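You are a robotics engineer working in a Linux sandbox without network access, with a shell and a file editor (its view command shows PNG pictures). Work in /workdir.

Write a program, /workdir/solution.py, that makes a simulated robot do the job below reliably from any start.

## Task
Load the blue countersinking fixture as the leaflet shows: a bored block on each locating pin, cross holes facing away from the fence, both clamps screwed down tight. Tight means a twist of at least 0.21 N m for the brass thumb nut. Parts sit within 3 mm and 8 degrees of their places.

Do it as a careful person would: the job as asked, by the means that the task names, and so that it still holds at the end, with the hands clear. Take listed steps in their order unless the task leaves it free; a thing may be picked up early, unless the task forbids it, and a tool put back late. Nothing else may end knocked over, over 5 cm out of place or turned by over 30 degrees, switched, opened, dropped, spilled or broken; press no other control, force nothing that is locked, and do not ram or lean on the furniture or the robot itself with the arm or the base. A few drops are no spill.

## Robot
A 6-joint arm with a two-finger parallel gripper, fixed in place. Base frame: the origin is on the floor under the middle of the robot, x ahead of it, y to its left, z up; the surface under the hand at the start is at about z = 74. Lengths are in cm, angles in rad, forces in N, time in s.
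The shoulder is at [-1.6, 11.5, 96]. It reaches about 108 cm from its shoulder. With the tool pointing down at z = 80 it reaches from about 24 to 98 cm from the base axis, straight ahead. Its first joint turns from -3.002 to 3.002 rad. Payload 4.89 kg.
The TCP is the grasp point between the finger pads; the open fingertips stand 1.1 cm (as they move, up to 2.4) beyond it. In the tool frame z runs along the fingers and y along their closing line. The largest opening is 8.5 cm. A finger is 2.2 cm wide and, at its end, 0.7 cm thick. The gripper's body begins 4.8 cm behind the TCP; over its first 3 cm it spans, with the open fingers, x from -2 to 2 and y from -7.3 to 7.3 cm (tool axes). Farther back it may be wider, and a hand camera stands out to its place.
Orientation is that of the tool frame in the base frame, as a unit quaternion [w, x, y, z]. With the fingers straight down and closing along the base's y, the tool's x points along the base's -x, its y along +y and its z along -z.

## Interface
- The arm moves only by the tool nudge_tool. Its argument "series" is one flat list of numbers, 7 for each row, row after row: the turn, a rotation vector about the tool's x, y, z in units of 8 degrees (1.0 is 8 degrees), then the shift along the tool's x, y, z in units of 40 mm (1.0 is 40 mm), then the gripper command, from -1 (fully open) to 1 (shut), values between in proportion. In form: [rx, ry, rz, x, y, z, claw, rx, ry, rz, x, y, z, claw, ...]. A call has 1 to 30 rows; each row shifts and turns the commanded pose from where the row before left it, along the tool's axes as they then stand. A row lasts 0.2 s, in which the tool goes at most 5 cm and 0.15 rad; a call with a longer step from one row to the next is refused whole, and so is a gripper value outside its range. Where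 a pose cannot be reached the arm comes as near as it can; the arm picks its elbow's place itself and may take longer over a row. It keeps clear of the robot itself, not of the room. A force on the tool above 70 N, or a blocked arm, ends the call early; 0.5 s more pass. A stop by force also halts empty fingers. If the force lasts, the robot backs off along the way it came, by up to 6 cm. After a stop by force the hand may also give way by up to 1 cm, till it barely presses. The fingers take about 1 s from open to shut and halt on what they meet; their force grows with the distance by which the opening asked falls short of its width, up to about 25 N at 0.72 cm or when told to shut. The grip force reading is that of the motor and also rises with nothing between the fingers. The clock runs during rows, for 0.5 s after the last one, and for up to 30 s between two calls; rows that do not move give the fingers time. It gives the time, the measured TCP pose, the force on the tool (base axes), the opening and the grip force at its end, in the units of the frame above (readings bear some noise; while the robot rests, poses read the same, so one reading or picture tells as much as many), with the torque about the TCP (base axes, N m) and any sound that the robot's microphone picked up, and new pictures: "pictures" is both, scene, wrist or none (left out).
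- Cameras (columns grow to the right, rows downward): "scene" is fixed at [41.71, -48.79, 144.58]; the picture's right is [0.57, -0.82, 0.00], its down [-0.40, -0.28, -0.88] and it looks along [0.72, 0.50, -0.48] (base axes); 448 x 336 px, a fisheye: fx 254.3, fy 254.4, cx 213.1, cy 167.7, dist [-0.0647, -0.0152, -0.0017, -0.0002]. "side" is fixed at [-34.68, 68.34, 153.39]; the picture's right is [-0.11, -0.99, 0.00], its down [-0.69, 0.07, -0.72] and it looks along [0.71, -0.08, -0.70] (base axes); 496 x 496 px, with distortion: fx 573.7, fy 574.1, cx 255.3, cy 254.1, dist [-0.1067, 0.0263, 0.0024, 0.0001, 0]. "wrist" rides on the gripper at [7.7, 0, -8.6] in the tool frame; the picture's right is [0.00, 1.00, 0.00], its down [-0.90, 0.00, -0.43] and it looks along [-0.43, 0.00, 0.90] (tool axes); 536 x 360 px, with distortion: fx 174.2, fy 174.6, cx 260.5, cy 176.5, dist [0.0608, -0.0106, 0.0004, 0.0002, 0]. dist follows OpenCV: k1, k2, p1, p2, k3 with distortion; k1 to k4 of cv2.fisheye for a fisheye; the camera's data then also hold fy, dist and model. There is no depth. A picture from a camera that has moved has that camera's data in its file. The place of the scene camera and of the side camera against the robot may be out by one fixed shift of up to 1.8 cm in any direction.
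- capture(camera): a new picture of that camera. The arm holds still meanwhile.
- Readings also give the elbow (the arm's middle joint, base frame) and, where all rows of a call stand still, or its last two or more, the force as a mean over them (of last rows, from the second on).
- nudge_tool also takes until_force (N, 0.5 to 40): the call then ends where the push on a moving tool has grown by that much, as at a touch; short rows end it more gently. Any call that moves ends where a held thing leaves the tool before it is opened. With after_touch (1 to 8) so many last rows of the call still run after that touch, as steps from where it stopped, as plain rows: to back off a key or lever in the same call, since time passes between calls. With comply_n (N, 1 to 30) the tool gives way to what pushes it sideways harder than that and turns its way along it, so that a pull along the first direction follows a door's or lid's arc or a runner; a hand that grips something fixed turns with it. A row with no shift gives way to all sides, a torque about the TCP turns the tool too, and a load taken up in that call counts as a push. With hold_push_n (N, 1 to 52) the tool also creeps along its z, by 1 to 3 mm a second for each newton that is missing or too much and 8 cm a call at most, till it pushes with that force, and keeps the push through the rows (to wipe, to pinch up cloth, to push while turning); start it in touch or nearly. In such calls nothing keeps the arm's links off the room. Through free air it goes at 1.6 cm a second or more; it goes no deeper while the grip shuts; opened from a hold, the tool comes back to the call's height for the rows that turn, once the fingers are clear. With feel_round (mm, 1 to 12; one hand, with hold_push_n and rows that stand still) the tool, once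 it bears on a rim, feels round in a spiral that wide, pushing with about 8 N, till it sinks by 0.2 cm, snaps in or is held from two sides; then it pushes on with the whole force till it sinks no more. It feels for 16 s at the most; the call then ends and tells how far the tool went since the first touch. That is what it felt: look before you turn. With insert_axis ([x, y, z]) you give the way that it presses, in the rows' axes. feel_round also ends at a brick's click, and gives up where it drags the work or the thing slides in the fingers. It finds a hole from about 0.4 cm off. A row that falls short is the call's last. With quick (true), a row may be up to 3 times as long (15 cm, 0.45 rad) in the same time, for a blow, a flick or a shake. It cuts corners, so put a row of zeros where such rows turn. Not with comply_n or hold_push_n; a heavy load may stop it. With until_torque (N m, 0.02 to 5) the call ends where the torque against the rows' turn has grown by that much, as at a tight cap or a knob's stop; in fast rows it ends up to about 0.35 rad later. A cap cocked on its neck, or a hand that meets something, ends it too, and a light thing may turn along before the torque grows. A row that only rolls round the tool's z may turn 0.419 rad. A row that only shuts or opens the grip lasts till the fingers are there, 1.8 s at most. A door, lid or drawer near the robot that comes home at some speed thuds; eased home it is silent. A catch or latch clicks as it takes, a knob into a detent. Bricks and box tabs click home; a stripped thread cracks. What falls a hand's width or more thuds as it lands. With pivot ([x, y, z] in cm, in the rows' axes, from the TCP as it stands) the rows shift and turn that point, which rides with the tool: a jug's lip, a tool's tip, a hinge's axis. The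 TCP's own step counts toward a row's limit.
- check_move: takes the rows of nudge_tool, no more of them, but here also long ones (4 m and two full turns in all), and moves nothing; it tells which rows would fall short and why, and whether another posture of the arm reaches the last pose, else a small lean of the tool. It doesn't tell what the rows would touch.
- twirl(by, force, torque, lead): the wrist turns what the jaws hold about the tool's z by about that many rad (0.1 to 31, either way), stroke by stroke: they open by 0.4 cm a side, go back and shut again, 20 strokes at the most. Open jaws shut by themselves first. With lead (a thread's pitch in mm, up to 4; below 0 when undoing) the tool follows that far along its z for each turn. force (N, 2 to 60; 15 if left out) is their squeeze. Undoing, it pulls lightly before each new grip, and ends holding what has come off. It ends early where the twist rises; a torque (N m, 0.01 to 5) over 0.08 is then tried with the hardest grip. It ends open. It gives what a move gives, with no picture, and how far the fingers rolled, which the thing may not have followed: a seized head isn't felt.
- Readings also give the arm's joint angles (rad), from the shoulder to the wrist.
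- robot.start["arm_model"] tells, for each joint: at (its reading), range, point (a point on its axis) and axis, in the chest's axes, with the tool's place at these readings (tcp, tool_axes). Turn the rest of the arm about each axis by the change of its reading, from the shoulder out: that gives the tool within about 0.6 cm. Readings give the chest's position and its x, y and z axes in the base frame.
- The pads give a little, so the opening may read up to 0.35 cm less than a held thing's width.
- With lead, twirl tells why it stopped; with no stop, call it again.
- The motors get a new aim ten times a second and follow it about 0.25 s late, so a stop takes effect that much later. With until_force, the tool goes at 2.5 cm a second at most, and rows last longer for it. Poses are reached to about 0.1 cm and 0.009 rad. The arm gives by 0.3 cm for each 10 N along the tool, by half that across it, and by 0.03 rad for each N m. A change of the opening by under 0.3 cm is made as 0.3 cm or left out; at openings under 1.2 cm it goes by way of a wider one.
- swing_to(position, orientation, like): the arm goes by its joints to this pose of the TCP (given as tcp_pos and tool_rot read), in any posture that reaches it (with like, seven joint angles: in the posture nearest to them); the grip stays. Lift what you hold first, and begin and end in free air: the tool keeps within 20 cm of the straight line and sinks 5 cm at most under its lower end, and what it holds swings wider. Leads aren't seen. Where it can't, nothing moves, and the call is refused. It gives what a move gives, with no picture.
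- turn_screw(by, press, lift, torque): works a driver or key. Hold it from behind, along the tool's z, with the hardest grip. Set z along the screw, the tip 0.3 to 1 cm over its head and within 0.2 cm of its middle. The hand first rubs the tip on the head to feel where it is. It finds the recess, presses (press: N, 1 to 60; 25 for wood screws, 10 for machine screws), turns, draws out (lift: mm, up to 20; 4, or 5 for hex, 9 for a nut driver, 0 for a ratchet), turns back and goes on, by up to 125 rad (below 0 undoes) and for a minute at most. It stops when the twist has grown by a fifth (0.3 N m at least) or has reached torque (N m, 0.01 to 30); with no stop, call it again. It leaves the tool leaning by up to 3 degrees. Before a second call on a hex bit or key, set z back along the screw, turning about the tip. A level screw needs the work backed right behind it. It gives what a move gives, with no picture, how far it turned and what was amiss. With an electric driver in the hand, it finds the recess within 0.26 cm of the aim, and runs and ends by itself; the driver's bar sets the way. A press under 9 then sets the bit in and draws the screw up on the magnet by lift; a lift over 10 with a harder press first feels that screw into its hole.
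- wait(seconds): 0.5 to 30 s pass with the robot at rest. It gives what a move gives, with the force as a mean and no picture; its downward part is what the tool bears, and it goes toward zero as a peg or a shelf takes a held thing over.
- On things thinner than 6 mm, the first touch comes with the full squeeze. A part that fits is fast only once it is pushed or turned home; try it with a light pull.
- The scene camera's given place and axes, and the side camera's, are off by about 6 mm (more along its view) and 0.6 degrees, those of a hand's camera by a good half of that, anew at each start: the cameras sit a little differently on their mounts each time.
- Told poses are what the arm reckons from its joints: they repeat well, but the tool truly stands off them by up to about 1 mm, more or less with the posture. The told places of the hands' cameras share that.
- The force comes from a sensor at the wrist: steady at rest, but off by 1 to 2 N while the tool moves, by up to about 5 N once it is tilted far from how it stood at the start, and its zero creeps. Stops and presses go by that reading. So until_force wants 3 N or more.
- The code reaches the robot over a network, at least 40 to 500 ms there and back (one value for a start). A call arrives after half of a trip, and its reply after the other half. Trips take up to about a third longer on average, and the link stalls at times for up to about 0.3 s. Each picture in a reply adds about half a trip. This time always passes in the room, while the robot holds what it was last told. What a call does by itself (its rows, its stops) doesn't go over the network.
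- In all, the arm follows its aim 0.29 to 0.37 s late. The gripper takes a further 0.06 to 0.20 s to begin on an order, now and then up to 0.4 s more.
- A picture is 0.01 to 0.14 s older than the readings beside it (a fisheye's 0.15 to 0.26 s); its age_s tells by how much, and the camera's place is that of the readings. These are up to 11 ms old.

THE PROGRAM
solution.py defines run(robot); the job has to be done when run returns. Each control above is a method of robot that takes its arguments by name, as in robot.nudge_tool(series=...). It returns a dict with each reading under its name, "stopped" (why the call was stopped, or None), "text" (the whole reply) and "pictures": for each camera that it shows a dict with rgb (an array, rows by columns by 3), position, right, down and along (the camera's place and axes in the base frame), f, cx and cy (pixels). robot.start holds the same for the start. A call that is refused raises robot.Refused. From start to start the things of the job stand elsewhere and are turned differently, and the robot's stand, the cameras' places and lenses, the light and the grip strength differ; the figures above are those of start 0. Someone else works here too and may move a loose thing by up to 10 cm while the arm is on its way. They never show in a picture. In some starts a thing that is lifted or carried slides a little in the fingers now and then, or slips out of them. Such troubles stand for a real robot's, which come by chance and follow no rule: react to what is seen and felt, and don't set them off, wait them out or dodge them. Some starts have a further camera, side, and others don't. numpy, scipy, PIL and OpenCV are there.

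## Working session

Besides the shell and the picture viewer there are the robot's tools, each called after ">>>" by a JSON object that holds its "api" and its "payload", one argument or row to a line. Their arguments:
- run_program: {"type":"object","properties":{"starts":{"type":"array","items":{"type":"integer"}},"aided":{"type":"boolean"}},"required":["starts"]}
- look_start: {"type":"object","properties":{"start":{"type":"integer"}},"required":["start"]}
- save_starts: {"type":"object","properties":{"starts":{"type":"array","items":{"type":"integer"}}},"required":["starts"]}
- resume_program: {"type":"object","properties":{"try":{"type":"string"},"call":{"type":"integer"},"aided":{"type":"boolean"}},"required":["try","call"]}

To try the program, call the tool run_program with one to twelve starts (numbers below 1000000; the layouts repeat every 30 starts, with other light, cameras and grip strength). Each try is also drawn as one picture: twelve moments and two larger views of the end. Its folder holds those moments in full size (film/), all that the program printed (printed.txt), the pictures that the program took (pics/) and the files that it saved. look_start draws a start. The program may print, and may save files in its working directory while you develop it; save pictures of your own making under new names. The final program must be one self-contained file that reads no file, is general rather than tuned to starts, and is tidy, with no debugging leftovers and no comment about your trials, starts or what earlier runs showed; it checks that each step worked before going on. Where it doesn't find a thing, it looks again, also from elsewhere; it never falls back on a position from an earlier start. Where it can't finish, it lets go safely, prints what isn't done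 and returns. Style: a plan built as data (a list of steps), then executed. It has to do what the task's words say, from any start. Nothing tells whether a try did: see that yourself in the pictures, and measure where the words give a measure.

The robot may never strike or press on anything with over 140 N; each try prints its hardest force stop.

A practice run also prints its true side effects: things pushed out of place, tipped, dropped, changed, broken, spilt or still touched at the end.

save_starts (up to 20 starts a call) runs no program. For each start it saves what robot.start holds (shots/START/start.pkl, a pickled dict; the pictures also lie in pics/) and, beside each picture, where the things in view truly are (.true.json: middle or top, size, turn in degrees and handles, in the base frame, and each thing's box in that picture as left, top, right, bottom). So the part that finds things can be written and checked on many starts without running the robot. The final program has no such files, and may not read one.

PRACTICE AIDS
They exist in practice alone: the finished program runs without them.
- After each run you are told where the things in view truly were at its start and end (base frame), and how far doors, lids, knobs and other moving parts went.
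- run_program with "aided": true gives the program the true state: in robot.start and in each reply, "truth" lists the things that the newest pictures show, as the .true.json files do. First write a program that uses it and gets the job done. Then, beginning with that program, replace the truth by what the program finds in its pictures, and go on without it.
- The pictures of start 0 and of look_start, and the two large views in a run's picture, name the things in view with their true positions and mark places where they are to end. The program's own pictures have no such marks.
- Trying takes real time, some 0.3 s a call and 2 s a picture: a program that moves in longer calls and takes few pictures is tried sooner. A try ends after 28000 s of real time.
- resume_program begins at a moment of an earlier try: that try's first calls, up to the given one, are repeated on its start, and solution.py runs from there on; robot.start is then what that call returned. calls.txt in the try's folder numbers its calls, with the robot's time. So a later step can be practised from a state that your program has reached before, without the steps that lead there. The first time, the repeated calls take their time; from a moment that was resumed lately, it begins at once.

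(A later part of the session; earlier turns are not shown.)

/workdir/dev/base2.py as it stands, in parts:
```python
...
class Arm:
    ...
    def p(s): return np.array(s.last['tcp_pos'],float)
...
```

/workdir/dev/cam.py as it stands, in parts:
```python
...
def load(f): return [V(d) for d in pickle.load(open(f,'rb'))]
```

View /workdir/tmp/m.png

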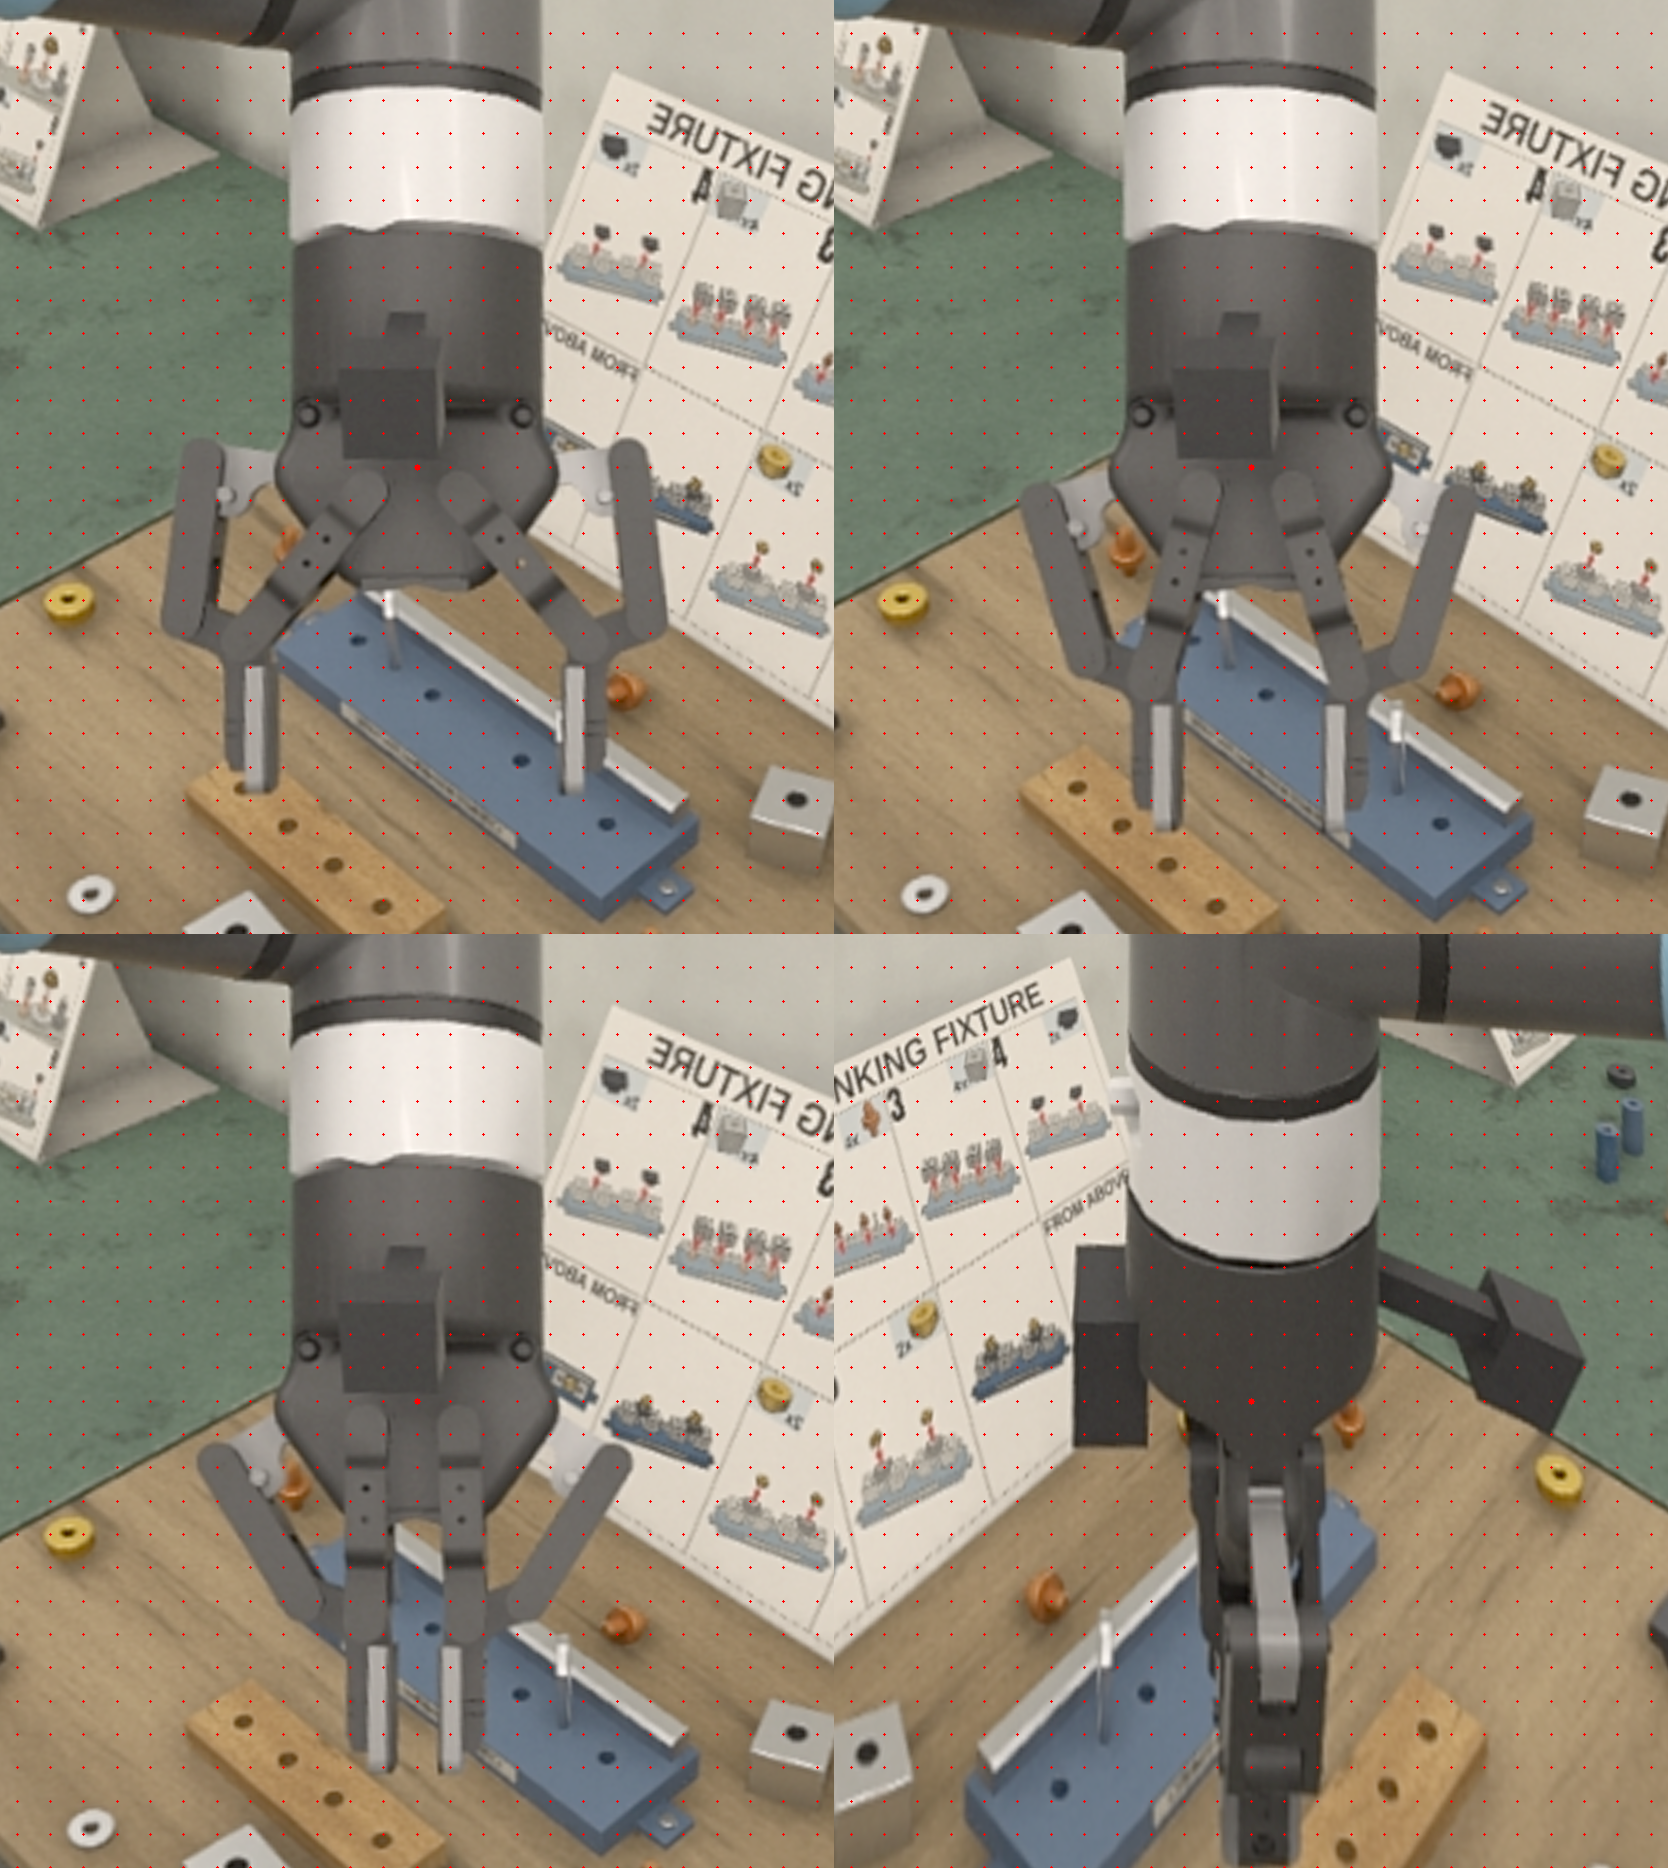

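```bash
cd /workdir; df -h . | tail -1; free -g | head -2; mkdir -p src; cat > src/10_head.py <<'E'
"""Load the countersinking fixture: pins, blocks, clamps, washers, thumb nuts.

Everything is found with the wrist camera, whose mount is first calibrated on
the four holes of the fixture.  Lengths are in cm, angles in rad, forces in N.
"""
import itertools
import math
from dataclasses import dataclass, field, replace

import cv2
import numpy as np
from scipy.ndimage import map_coordinates
from scipy.optimize import least_squares
from scipy.spatial.transform import Rotation

UP = np.array([0.0, 0.0, 1.0])
BENCH_GUESS = 74.0

# The fixture's frame lies on the bench under its middle: x along the holes, y toward the fence.
HOLES_X = (-10.6, -3.8, 3.8, 10.6)
STUDS_X = (-7.2, 7.2)
HOLE_RADIUS = 0.5
PLATE_TOP = 2.2
STUD_TOP = 9.2


class Trouble(Exception):
    """An attempt went wrong."""


# --------------------------------------------------------------------------- geometry

def wrap(angle, period=2 * math.pi):
    return (angle + period / 2) % period - period / 2


def heading(yaw):
    return np.array([math.cos(yaw), math.sin(yaw), 0.0])


def turn(rotvec):
    return Rotation.from_rotvec(rotvec).as_matrix()


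def rotvec_of(matrix):
    return Rotation.from_matrix(matrix).as_rotvec()


def apart(a, b):
    """Distance in the plane of the bench."""
    return math.hypot(a[0] - b[0], a[1] - b[1])


def box(x0, x1, y0, y1, z0, z1):
    return np.array(list(itertools.product((x0, x1), (y0, y1), (z0, z1))))


def ring(radius, z, count=24):
    angles = np.arange(count) * 2 * math.pi / count
    return np.c_[radius * np.cos(angles), radius * np.sin(angles), np.full(count, z)]


def grid(centre, across, up, half_across, half_up, step):
    """Points of a plane patch as a picture: columns run along `across`, rows along `up`."""
    a = np.arange(-round(half_across / step), round(half_across / step) + 1) * step
    b = np.arange(-round(half_up / step), round(half_up / step) + 1) * step
    return centre + a[None, :, None] * across + b[:, None, None] * up


def level_grid(centre, half, step):
    return grid(centre, heading(0), heading(math.pi / 2), half, half, step)


@dataclass(frozen=True)
class Frame:
    """A place and an orientation."""
    pos: np.ndarray
    rot: np.ndarray

    @classmethod
    def level(cls, pos, yaw):
        return cls(np.array(pos, float), turn(UP * yaw))

    @property
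    def yaw(self):
        return math.atan2(self.rot[1, 0], self.rot[0, 0])

    @property
    def tilt(self):
        return math.acos(np.clip(self.rot[2, 2], -1, 1))

    def at(self, x, y, z):
        return self.world(np.array([x, y, z], float))

    def world(self, points):
        return points @ self.rot.T + self.pos

    def local(self, points):
        return (points - self.pos) @ self.rot

    def times(self, other):
        return Frame(self.world(other.pos), self.rot @ other.rot)

    def inverse(self):
        return Frame(-self.pos @ self.rot, self.rot.T)


@dataclass(frozen=True)
class Pose:
    """A pose of the tool with a level closing line.

    The wrist camera looks toward `yaw`; `lean` swings the fingers that way.
    """
    pos: np.ndarray
    yaw: float
    lean: float = 0.0

    @property
    def frame(self):
        rot = turn(UP * self.yaw) @ turn([0, -self.lean, 0]) @ np.diag([-1.0, 1.0, -1.0])
        return Frame(self.pos, rot)

    def shifted(self, by):
        return replace(self, pos=self.pos + by)

    def at_height(self, z):
        return self.shifted(UP * (z - self.pos[2]))

E
cat > src/20_arm.py <<'E'

# --------------------------------------------------------------------------- arm and hand

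FULL_OPENING = 8.5


def fingertip(opening):
    """How far the fingertips stand beyond the TCP; the fingers swing on parallel links."""
    return math.sqrt(5.715 ** 2 - (opening / 2 - 0.65) ** 2) - 3.31


def finger_solids(opening):
    """The two fingers as convex solids in the tool frame."""
    y, z = opening / 2, fingertip(opening)
    right = [box(-1.1, 1.1, y, y + 0.75, z - 3.9, z),
             box(-0.8, 0.8, y + 0.7, y + 1.45, z - 3.9, z - 0.7),
             np.r_[box(-1.4, 1.4, y, y + 1.5, z - 4.0, z - 3.8),
                   box(-1.9, 1.9, y, y + 3.2, z - 5.6, z - 4.6)],
             np.r_[box(-1.4, 1.4, y + 1.6, y + 3.2, z - 5.6, z - 4.6),
                   box(-1.4, 1.4, 5.4, 7.1, -9.6, -7.4)],
             np.r_[box(-1.95, 1.95, y, y + 1.5, z - 5.6, z - 4.6),
                   box(-1.95, 1.95, 0.6, 2.0, -8.6, -7.4)]]
    return right + [solid * [1, -1, 1] for solid in right]


PALM = np.r_[box(-1.9, 1.9, -2.3, 2.3, -6.0, -5.4), ring(4.2, -8.6)]


class Arm:
    """Moves the tool in the base frame.

    The robot takes steps relative to its commanded pose, which it never tells.  That pose is
    tracked here, and a small Kalman filter corrects it from the readings.
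    """
    REACH_NOISE = np.array([0.045] * 3 + [0.0035] * 3)

    def __init__(self, robot):
        self.robot = robot
        self.reading = robot.start
        self.grip = -1.0
        model = robot.start["arm_model"]
        point, axis = np.array(model["point"]), np.array(model["axis"])
        self.base = point[0] + robot.start["chest position"]
        self.stretch = sum(np.linalg.norm(np.cross(b - a, axis[1]))
                           for a, b in ((point[1], point[3]), (point[3], point[4])))
        self.side_offset = (point[6] - point[0]) @ axis[1]
        self.wrist_link = abs((point[6] - point[4]) @ axis[5])
        self.tool_length = abs((model["tcp"] - point[5]) @ axis[6])
        self.resync()

    @property
    def tool(self):
        w, x, y, z = self.reading["tool_rot"]
        return Frame(np.array(self.reading["tcp_pos"], float),
                     Rotation.from_quat([x, y, z, w]).as_matrix())

    @property
    def opening(self):
        return self.reading["width"]

    @property
    def pose(self):
        """The commanded pose."""
        closing, fingers = self.aim.rot[:, 1], self.aim.rot[:, 2]
        yaw = math.atan2(-closing[0], closing[1])
        return Pose(self.aim.pos, yaw, math.atan2(fingers @ heading(yaw), -fingers[2]))

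    def resync(self):
        self.aim = self.tool
        self.doubt = np.diag(self.REACH_NOISE ** 2)

    def bearing(self, pose):
        """The first joint's angle at a pose, and the wrist's place from the shoulder."""
        wrist = pose.pos - self.tool_length * pose.frame.rot[:, 2] - self.base
        radius = max(math.hypot(*wrist[:2]), self.side_offset)
        return math.atan2(wrist[1], wrist[0]) - math.asin(self.side_offset / radius), wrist

    def roll(self, pose):
        return wrap(pose.yaw - self.bearing(pose)[0])

    def can_reach(self, pose):
        bearing, wrist = self.bearing(pose)
        rot = pose.frame.rot
        link = np.cross(rot[:, 2], heading(bearing + math.pi / 2))
        link /= np.linalg.norm(link)
        forearm_end = wrist - self.wrist_link * link
        distance = math.hypot(forearm_end @ heading(bearing), forearm_end[2])
        last_joint = math.atan2(rot[:, 1] @ link, -rot[:, 0] @ link)
        return 24 < distance < self.stretch - 0.6 and abs(last_joint) < 2.9

    def path(self, start, goal, step):
        """Poses from start to goal, turning the way round that the last joint allows."""
        swing = wrap(self.bearing(goal)[0] - self.bearing(start)[0])
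        by_yaw = swing + self.roll(goal) - self.roll(start)
        by_lean = goal.lean - start.lean
        count = math.ceil(max(np.linalg.norm(goal.pos - start.pos) / step,
                              math.hypot(by_yaw, by_lean) / 0.135, 1e-6))
        return [Pose(start.pos + share * (goal.pos - start.pos), start.yaw + share * by_yaw,
                     start.lean + share * by_lean) for share in np.arange(1, count + 1) / count]

    def move(self, *goals, step=4.0, opening=None, **options):
        """Go through the goals in straight lines; returns why the move stopped early, or None."""
        if opening is not None:
            self.grip = float(np.clip(1 - 2 * opening / FULL_OPENING, -1, 1))
        poses = [self.pose]
        for goal in goals:
            poses += self.path(poses[-1], goal, step)
        frames = [pose.frame for pose in poses[1:]] or [self.aim]
        for first in range(0, len(frames), 30):
            stopped = self.send(frames[first:first + 30], options)
            if stopped:
                return stopped
        return None

    def send(self, frames, options):
        start, series = self.aim, []
        for before, after in zip([start] + frames, frames):
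            series += [*rotvec_of(before.rot.T @ after.rot) / math.radians(8),
                       *before.local(after.pos) / 4.0, self.grip]
        self.reading = self.robot.nudge_tool(series=[float(v) for v in series], **options)
        stopped = self.reading["stopped"]
        if stopped and "on the row's line" in stopped and np.allclose(
                start.rot, frames[-1].rot, atol=0.01):
            line = frames[-1].pos - start.pos
            line /= max(np.linalg.norm(line), 1e-9)
            self.aim = Frame(start.pos + line * (line @ (self.tool.pos - start.pos)), frames[-1].rot)
            self.doubt[:3, :3] += np.outer(line, line) * 0.05 ** 2
        elif stopped or "hold_push_n" in options or "comply_n" in options:
            self.resync()
        else:
            self.aim = frames[-1]
            if np.linalg.norm(self.aim.pos - start.pos) > 2.0 and "until_force" not in options:
                self.correct(self.aim.pos - start.pos)
        return stopped

    def correct(self, way):
        """Learn from where a free move ended how the commanded pose differs from the tracked one."""
        spread = np.eye(6)
        spread[:3, 3:] = np.cross(np.eye(3), way).T
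        self.doubt = spread @ self.doubt @ spread.T + np.diag((self.REACH_NOISE / 30) ** 2)
        tool = self.tool
        miss = np.r_[tool.pos - self.aim.pos, rotvec_of(tool.rot @ self.aim.rot.T)]
        noise = np.diag(self.REACH_NOISE ** 2)
        if miss @ np.linalg.solve(self.doubt + noise, miss) > 60:
            self.resync()
            return
        gain = self.doubt @ np.linalg.inv(self.doubt + noise)
        change = gain @ miss
        self.aim = Frame(self.aim.pos + change[:3], turn(change[3:]) @ self.aim.rot)
        self.doubt -= gain @ self.doubt

E
cat > src/30_camera.py <<'E'

# --------------------------------------------------------------------------- wrist camera

CAMERA_AXES = Rotation.from_matrix([[0, -0.9, -0.43], [1, 0, 0], [0, -0.43, 0.9]]).as_matrix()
CAMERA_PLACE = np.array([7.7, 0.0, -8.7])


class View:
    """One wrist picture.  `mount` holds the camera's shift and turn off its drawn place."""

    def __init__(self, picture, reading, mount):
        self.rgb = np.asarray(picture["rgb"], np.float32)
        self.focal = np.array([picture["f"], picture.get("fy", picture["f"])])
        self.middle = np.array([picture["cx"], picture["cy"]])
        self.dist = np.r_[picture.get("dist", []), np.zeros(5)][:5]
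        told = Rotation.from_matrix(np.c_[picture["right"], picture["down"], picture["along"]])
        self.tool = Frame(np.array(reading["tcp_pos"], float), told.as_matrix() @ CAMERA_AXES.T)
        self.set_mount(mount)
        self.hand = self.outline([self.tool.world(solid) for solid in
                                  finger_solids(reading["width"]) + [PALM]])

    def set_mount(self, mount):
        self.camera = self.tool.times(Frame(CAMERA_PLACE + mount[:3], CAMERA_AXES @ turn(mount[3:])))

    def project(self, points):
        """Pixels of points; what is behind the lens or far off its axis lands outside the picture."""
        local = self.camera.local(points)
        depth = np.maximum(local[..., 2], 1e-3)
        x, y = local[..., 0] / depth, local[..., 1] / depth
        r2 = np.minimum(x * x + y * y, 3.6)
        k1, k2, p1, p2, k3 = self.dist
        scale = 1 + r2 * (k1 + r2 * (k2 + r2 * k3))
        xy = np.where(r2 < 3.6, x * y, 0)
        bent = np.stack([x * scale + 2 * p1 * xy + p2 * (r2 + 2 * np.minimum(x * x, r2)),
                         y * scale + 2 * p2 * xy + p1 * (r2 + 2 * np.minimum(y * y, r2))], -1)
        return np.clip(bent * self.focal + self.middle, -3000, 3000)

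    def outline(self, solids):
        """Mask of the pixels that convex solids cover."""
        mask = np.zeros(self.rgb.shape[:2], np.uint8)
        for solid in solids:
            ahead = solid[self.camera.local(solid)[:, 2] > 0.3]
            if len(ahead) >= 3:
                hull = cv2.convexHull(np.round(self.project(ahead) * 8).astype(np.int32))
                cv2.fillConvexPoly(mask, hull, 1, shift=3)
        return mask

    def sample(self, points, image=None, margin=3):
        """The picture at a 2-D array of points, and which of them are in sight."""
        pixels = self.project(points).astype(np.float32)
        blocked = cv2.dilate(self.hand, np.ones((2 * margin + 1,) * 2, np.uint8))
        values = cv2.remap(self.rgb if image is None else image, pixels, None, cv2.INTER_LINEAR,
                           borderMode=cv2.BORDER_REPLICATE)
        seen = cv2.remap(blocked, pixels, None, cv2.INTER_NEAREST, borderValue=1) == 0
        return values, seen

    def pixel_size(self, point):
        return self.camera.local(point)[2] / self.focal[0]


def find_hole(view, guess, radius, search):
    """The middle of a dark round hole in a level face near `guess`, or None."""
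    step = radius / 10
    points = level_grid(guess, search + 1.6 * radius, step)
    grey = view.rgb.mean(2)
    patch, seen = view.sample(points, grey)
    disc = np.linalg.norm(level_grid(np.zeros(3), 1.6 * radius, step), axis=2) > radius
    half = len(disc) // 2
    match = cv2.matchTemplate(patch, disc.astype(np.float32), cv2.TM_CCOEFF_NORMED)
    match *= cv2.erode(seen.astype(np.uint8), np.ones(disc.shape, np.uint8))[half:-half, half:-half]
    _, score, _, (column, row) = cv2.minMaxLoc(match)
    if score < 0.72:
        return None
    centre = points[row + half, column + half].copy()
    spokes, radii = ring(1.0, 0.0, 32), np.linspace(0.45, 1.55, 45) * radius
    terms = np.c_[spokes[:, :2], np.ones(len(spokes))]
    for _ in range(3):
        pixels = view.project(centre + spokes[:, None] * radii[None, :, None])
        profile = cv2.remap(grey, pixels.astype(np.float32), None, cv2.INTER_CUBIC)
        rise = np.maximum(profile[:, 4:] - profile[:, :-4], 1e-3) ** 3
        edge = rise @ radii[2:-2] / rise.sum(1)
        fit = np.linalg.lstsq(terms, edge, rcond=None)[0]
        centre[:2] += fit[:2]
    round_enough = np.std(edge - terms @ fit) < max(0.03, 0.25 * view.pixel_size(centre))
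    return centre if round_enough and abs(fit[2] - radius) < 0.2 * radius else None


# --------------------------------------------------------------------------- the fixture

def blueness(rgb):
    red, green, blue = np.moveaxis(rgb + 4.0, -1, 0)
    return (blue > 1.25 * red) & (blue > 1.06 * green)


def blue_bars(view, bench):
    """Blue patches that could be all or part of the fixture, best first, as (frame, length)."""
    step = 0.25
    points = level_grid(np.r_[view.tool.pos[:2], bench + PLATE_TOP], 60, step)
    rgb, seen = view.sample(points)
    blue = (blueness(cv2.GaussianBlur(rgb, (0, 0), 1.0)) & seen).astype(np.uint8)
    blue = cv2.morphologyEx(blue, cv2.MORPH_CLOSE, np.ones((7, 7), np.uint8))
    blue = cv2.morphologyEx(blue, cv2.MORPH_OPEN, np.ones((11, 11), np.uint8))
    bars = []
    for contour in cv2.findContours(blue, cv2.RETR_EXTERNAL, cv2.CHAIN_APPROX_NONE)[0]:
        corners = cv2.boxPoints(cv2.minAreaRect(contour)) * step + points[0, 0, :2]
        short, long = sorted((corners[1] - corners[0], corners[2] - corners[1]), key=np.linalg.norm)
        length, width = np.linalg.norm(long), np.linalg.norm(short)
        if 11 < length < 35 and 4 < width < 11.5:
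            bars.append((Frame.level([*corners.mean(0), bench], math.atan2(long[1], long[0])), length))
    return sorted(bars, key=lambda bar: abs(bar[1] - 28))


def fixture_in(view, bar):
    """The fixture's frame if a blue bar has its row of four holes, else None."""
    found = [(x, find_hole(view, bar.at(x, 0, PLATE_TOP), HOLE_RADIUS, 2.0)) for x in HOLES_X]
    found = [(x, hole) for x, hole in found if hole is not None]
    if len(found) < 3:
        return None
    terms = np.array([[1.0, x] for x, _ in found])
    holes = np.array([hole[:2] for _, hole in found])
    middle, along = np.linalg.lstsq(terms, holes, rcond=None)[0]
    if abs(np.linalg.norm(along) - 1) > 0.08 or np.abs(terms @ [middle, along] - holes).max() > 0.3:
        return None
    frames = [Frame.level([*middle, bar.pos[2]], math.atan2(along[1], along[0]) + flip)
              for flip in (0, math.pi)]

    def blue_on_fence(frame):
        strip = grid(frame.at(0, 2.9, PLATE_TOP + 1.6), frame.rot[:, 0], frame.rot[:, 1], 12, 0.3, 0.15)
        return blueness(view.sample(strip)[0]).mean()

    return min(frames, key=blue_on_fence)


def calibrate(views, fixture, mount):
    """Fit the camera's mount and the fixture's frame to the holes in all views.

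    Returns both, with the typical miss in pixels.
    """
    values = np.r_[mount, fixture.pos, fixture.yaw]
    for search in (1.2, 0.3):
        sightings = []
        for view, x in itertools.product(views, HOLES_X):
            guess = fixture.at(x, 0, PLATE_TOP)
            sight = guess - view.camera.pos
            if -sight[2] > 0.55 * np.linalg.norm(sight):
                hole = find_hole(view, guess, HOLE_RADIUS, search)
                if hole is not None:
                    sightings.append((view, x, view.project(hole)))
        if len(sightings) < 10:
            raise Trouble("the fixture's holes are not seen well enough")

        def misses(trial):
            frame = Frame.level(trial[6:9], trial[9])
            for view in views:
                view.set_mount(trial[:6])
            return np.concatenate([view.project(frame.at(x, 0, PLATE_TOP)) - pixel
                                   for view, x, pixel in sightings]
                                  + [trial[:3] * 0.3, trial[3:6] * 20])

        values = least_squares(misses, values, loss="cauchy", f_scale=0.4).x
        miss = np.median(np.abs(misses(values)))
        fixture = Frame.level(values[6:9], values[9])
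    return values[:6], fixture, miss

E
cat > dev/recorder.py <<'E'


# ---- practice only
import pickle as _pickle, time as _time
_run = run
class _Recorder:
    def __init__(s, robot):
        s._r, s.start, s.Refused, s.log = robot, robot.start, robot.Refused, [("start", {}, s._strip(robot.start))]
    def _strip(s, r):
        r = dict(r)
        r["pictures"] = {c: dict(p, rgb=cv2.imencode(".png", np.asarray(p["rgb"]))[1]) for c, p in (r.get("pictures") or {}).items() if c == "wrist"}
        return r
    def __getattr__(s, name):
        def call(**kw):
            r = getattr(s._r, name)(**kw)
            s.log.append((name, kw, s._strip(r)))
            return r
        return call
def run(robot):
    rec = _Recorder(robot)
    globals()["_REC"] = rec
    try:
        _run(rec)
    finally:
        _pickle.dump(rec.log, open("rec.pkl", "wb"))
        print("cpu", round(_time.process_time(), 1))
E
cat src/10_head.py src/20_arm.py src/30_camera.py > tmp/lib.py; cat > tmp/t1.py <<'E'
import sys,pickle; sys.path.insert(0,'/workdir/tmp')
from lib import *
np.set_printoptions(precision=1,suppress=True)
for s in range(40):
    d=pickle.load(open(f'/workdir/shots/{s}/start.pkl','rb'))
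    v=View(d['pictures']['wrist'],d,np.zeros(6))
    print(s,[(b.pos[:2],round(math.degrees(b.yaw)),round(float(l),1),fixture_in(v,b) is not None) for b,l in blue_bars(v,74)])
class R: start=d
a=Arm(R); print(a.base,a.stretch,a.side_offset,a.wrist_link,a.tool_length,a.bearing(a.pose),d['joint angles'])
for lean in (0,0.2,0.3,0.4,0.5,0.6):
    print(lean,[max(r for r in np.arange(80,110,0.1) if a.can_reach(Pose(np.array([6+r,0,z]),off,lean))).round(1) for z in (78,90) for off in (0,0.4,-0.4,0.78,-0.78)])
L=pickle.load(open('/workdir/runs/005_start0/log.pkl','rb'))
x=np.r_[-0.453,-0.19,0.207,np.radians([-0.072,-0.062,0.093])]
ims=[]
for d in [L[1],L[13],L[30],pickle.load(open('/workdir/runs/003_start0/log.pkl','rb'))[6]]:
    v=View(d,d['last'],x); im=(255*(v.rgb[:,:,::-1]/255)**0.6).astype(np.uint8).copy()
    cv2.drawContours(im,cv2.findContours(v.hand,cv2.RETR_LIST,cv2.CHAIN_APPROX_NONE)[0],-1,(0,0,255),1); ims.append(cv2.resize(im[170:],None,fx=1.6,fy=1.6))
cv2.imwrite('/workdir/tmp/m.png',np.vstack([np.hstack(ims[:2]),np.hstack(ims[2:])]))
E
python3 tmp/t1.py
```

```text
/dev/vda        252G  1.6G   80G   2% /
               total        used        free      shared  buff/cache   available
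Mem:               3           0           3           0           0           3
0 [(array([38.8, 63.1]), -45, 30.1, True)]
1 [(array([31.5, 69.9]), -45, 28.6, True)]
2 [(array([29. , 81.5]), -45, 30.4, True)]
3 [(array([45.8, 70.3]), -45, 19.1, False)]
4 [(array([78.1, 26.7]), 90, 28.0, True)]
5 [(array([77.6, 25.6]), 90, 14.5, False)]
6 [(array([31.7, 66.4]), 0, 25.2, True)]
7 [(array([33.4, 68.1]), -45, 14.0, False)]
8 [(array([38.1, 62.7]), -45, 25.5, True)]
9 []
10 [(array([40.9, 70.4]), -46, 17.0, False)]
11 []
12 []
13 [(array([36.1, 66.2]), -45, 29.5, True)]
14 [(array([39.5, 62.8]), -45, 12.9, False)]
15 [(array([45.9, 69.6]), -45, 28.8, True)]
16 [(array([34.1, 67.1]), -45, 17.0, False)]
17 [(array([35.8, 66.6]), -45, 28.5, True)]
18 []
19 [(array([34.3, 60.2]), -45, 29.9, True)]
20 []
21 [(array([43.2, 72.5]), -45, 28.3, True)]
22 []
23 [(array([ 32. , -63.5]), 45, 30.4, True), (array([ 90.8, -22.1]), 90, 11.2, False)]
24 [(array([34.2, 67.3]), -45, 17.7, False)]
25 [(array([39.9, 63.1]), -45, 30.1, True)]
26 [(array([44.5, 71.2]), -45, 21.0, False)]
27 [(array([39.8, 63.6]), -53, 21.2, False)]
28 [(array([25.2, 70.1]), -45, 30.2, True)]
29 [(array([30.3, 71.5]), -45, 12.9, False)]
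30 [(array([40.1, 61.9]), -45, 29.3, True)]
31 [(array([31.8, 69.6]), -45, 27.6, True)]
32 [(array([28.4, 79.9]), -45, 30.4, True)]
33 [(array([42.4, 73.6]), -45, 28.8, True)]
34 [(array([76.9, 25.8]), -89, 28.0, True)]
35 [(array([77.1, 31.8]), 90, 28.2, True)]
36 [(array([32.2, 66.9]), 0, 27.5, True)]
37 [(array([33.4, 67.5]), -63, 12.6, False)]
38 [(array([43.8, 58.5]), -46, 15.1, False)]
39 []
[ 6.  0. 96.] 81.69706430615089 13.39696 10.000471999999998 24.203884000000002 (1.325434650699653, array([-1.1, 50.6, 31.1])) [1.325, 0.031, 0.0, 1.836, 1.868, 1.571, 1.325]
0 [np.float64(91.8), np.float64(91.8), np.float64(91.8), np.float64(91.8), np.float64(91.8), np.float64(90.0), np.float64(90.0), np.float64(90.0), np.float64(90.0), np.float64(90.0)]
0.2 [np.float64(96.6), np.float64(96.2), np.float64(96.2), np.float64(95.2), np.float64(95.2), np.float64(95.1), np.float64(94.7), np.float64(94.7), np.float64(93.6), np.float64(93.7)]
0.3 [np.float64(98.7), np.float64(98.2), np.float64(98.1), np.float64(96.8), np.float64(96.7), np.float64(97.5), np.float64(97.0), np.float64(96.9), np.float64(95.4), np.float64(95.4)]
0.4 [np.float64(100.7), np.float64(100.1), np.float64(99.9), np.float64(98.2), np.float64(98.0), np.float64(99.7), np.float64(99.1), np.float64(99.0), np.float64(97.0), np.float64(96.9)]
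0.5 [np.float64(102.4), np.float64(101.7), np.float64(101.5), np.float64(99.5), np.float64(99.2), np.float64(101.8), np.float64(101.0), np.float64(100.8), np.float64(98.6), np.float64(98.4)]
0.6 [np.float64(103.9), np.float64(103.1), np.float64(102.8), np.float64(100.7), np.float64(100.1), np.float64(103.6), np.float64(102.7), np.float64(102.4), np.float64(100.0), np.float64(99.6)]
```

View /workdir/tmp/m.png

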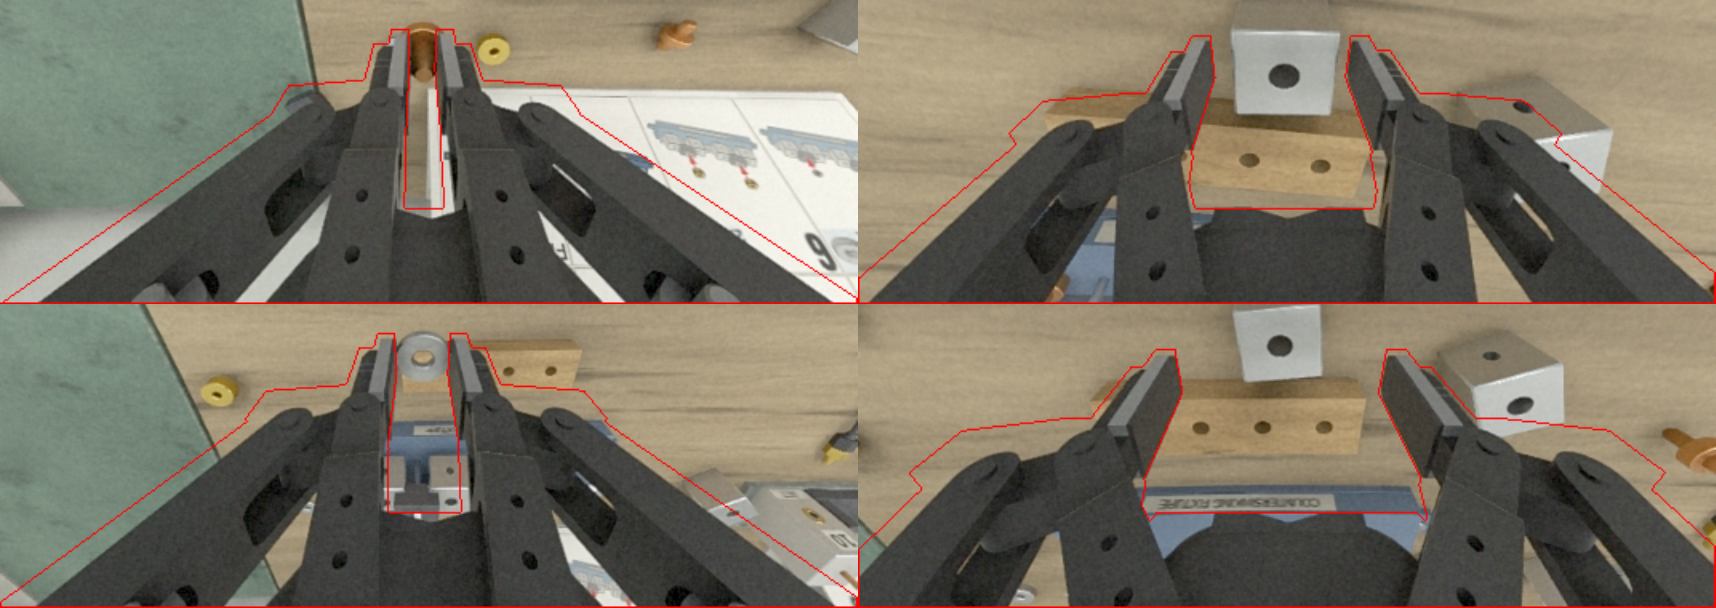

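```bash
cd /workdir; ls; ls src dev runs; cat src/10_head.py
```

```text
dev
pics
runs
shots
solution.py
src
start0
tmp
dev:
ba0.py
base.py
base2.py
cam.py
meas.py
recorder.py
sheet.py

runs:
003_start0
004_start0
005_start0
006_start0

src:
10_head.py
20_arm.py
30_camera.py
"""Load the countersinking fixture: pins, blocks, clamps, washers, thumb nuts.

Everything is found with the wrist camera, whose mount is first calibrated on
the four holes of the fixture.  Lengths are in cm, angles in rad, forces in N.
"""
import itertools
import math
from dataclasses import dataclass, field, replace

import cv2
import numpy as np
from scipy.ndimage import map_coordinates
from scipy.optimize import least_squares
from scipy.spatial.transform import Rotation

UP = np.array([0.0, 0.0, 1.0])
BENCH_GUESS = 74.0

# The fixture's frame lies on the bench under its middle: x along the holes, y toward the fence.
HOLES_X = (-10.6, -3.8, 3.8, 10.6)
STUDS_X = (-7.2, 7.2)
HOLE_RADIUS = 0.5
PLATE_TOP = 2.2
STUD_TOP = 9.2


class Trouble(Exception):
    """An attempt went wrong."""


# --------------------------------------------------------------------------- geometry

def wrap(angle, period=2 * math.pi):
    return (angle + period / 2) % period - period / 2


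def heading(yaw):
    return np.array([math.cos(yaw), math.sin(yaw), 0.0])


def turn(rotvec):
    return Rotation.from_rotvec(rotvec).as_matrix()


def rotvec_of(matrix):
    return Rotation.from_matrix(matrix).as_rotvec()


def apart(a, b):
    """Distance in the plane of the bench."""
    return math.hypot(a[0] - b[0], a[1] - b[1])


def box(x0, x1, y0, y1, z0, z1):
    return np.array(list(itertools.product((x0, x1), (y0, y1), (z0, z1))))


def ring(radius, z, count=24):
    angles = np.arange(count) * 2 * math.pi / count
    return np.c_[radius * np.cos(angles), radius * np.sin(angles), np.full(count, z)]


def grid(centre, across, up, half_across, half_up, step):
    """Points of a plane patch as a picture: columns run along `across`, rows along `up`."""
    a = np.arange(-round(half_across / step), round(half_across / step) + 1) * step
    b = np.arange(-round(half_up / step), round(half_up / step) + 1) * step
    return centre + a[None, :, None] * across + b[:, None, None] * up


def level_grid(centre, half, step):
    return grid(centre, heading(0), heading(math.pi / 2), half, half, step)


@dataclass(frozen=True)
class Frame:
    """A place and an orientation."""
    pos: np.ndarray
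    rot: np.ndarray

    @classmethod
    def level(cls, pos, yaw):
        return cls(np.array(pos, float), turn(UP * yaw))

    @property
    def yaw(self):
        return math.atan2(self.rot[1, 0], self.rot[0, 0])

    @property
    def tilt(self):
        return math.acos(np.clip(self.rot[2, 2], -1, 1))

    def at(self, x, y, z):
        return self.world(np.array([x, y, z], float))

    def world(self, points):
        return points @ self.rot.T + self.pos

    def local(self, points):
        return (points - self.pos) @ self.rot

    def times(self, other):
        return Frame(self.world(other.pos), self.rot @ other.rot)

    def inverse(self):
        return Frame(-self.pos @ self.rot, self.rot.T)


@dataclass(frozen=True)
class Pose:
    """A pose of the tool with a level closing line.

    The wrist camera looks toward `yaw`; `lean` swings the fingers that way.
    """
    pos: np.ndarray
    yaw: float
    lean: float = 0.0

    @property
    def frame(self):
        rot = turn(UP * self.yaw) @ turn([0, -self.lean, 0]) @ np.diag([-1.0, 1.0, -1.0])
        return Frame(self.pos, rot)

    def shifted(self, by):
        return replace(self, pos=self.pos + by)

    def at_height(self, z):
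        return self.shifted(UP * (z - self.pos[2]))
```

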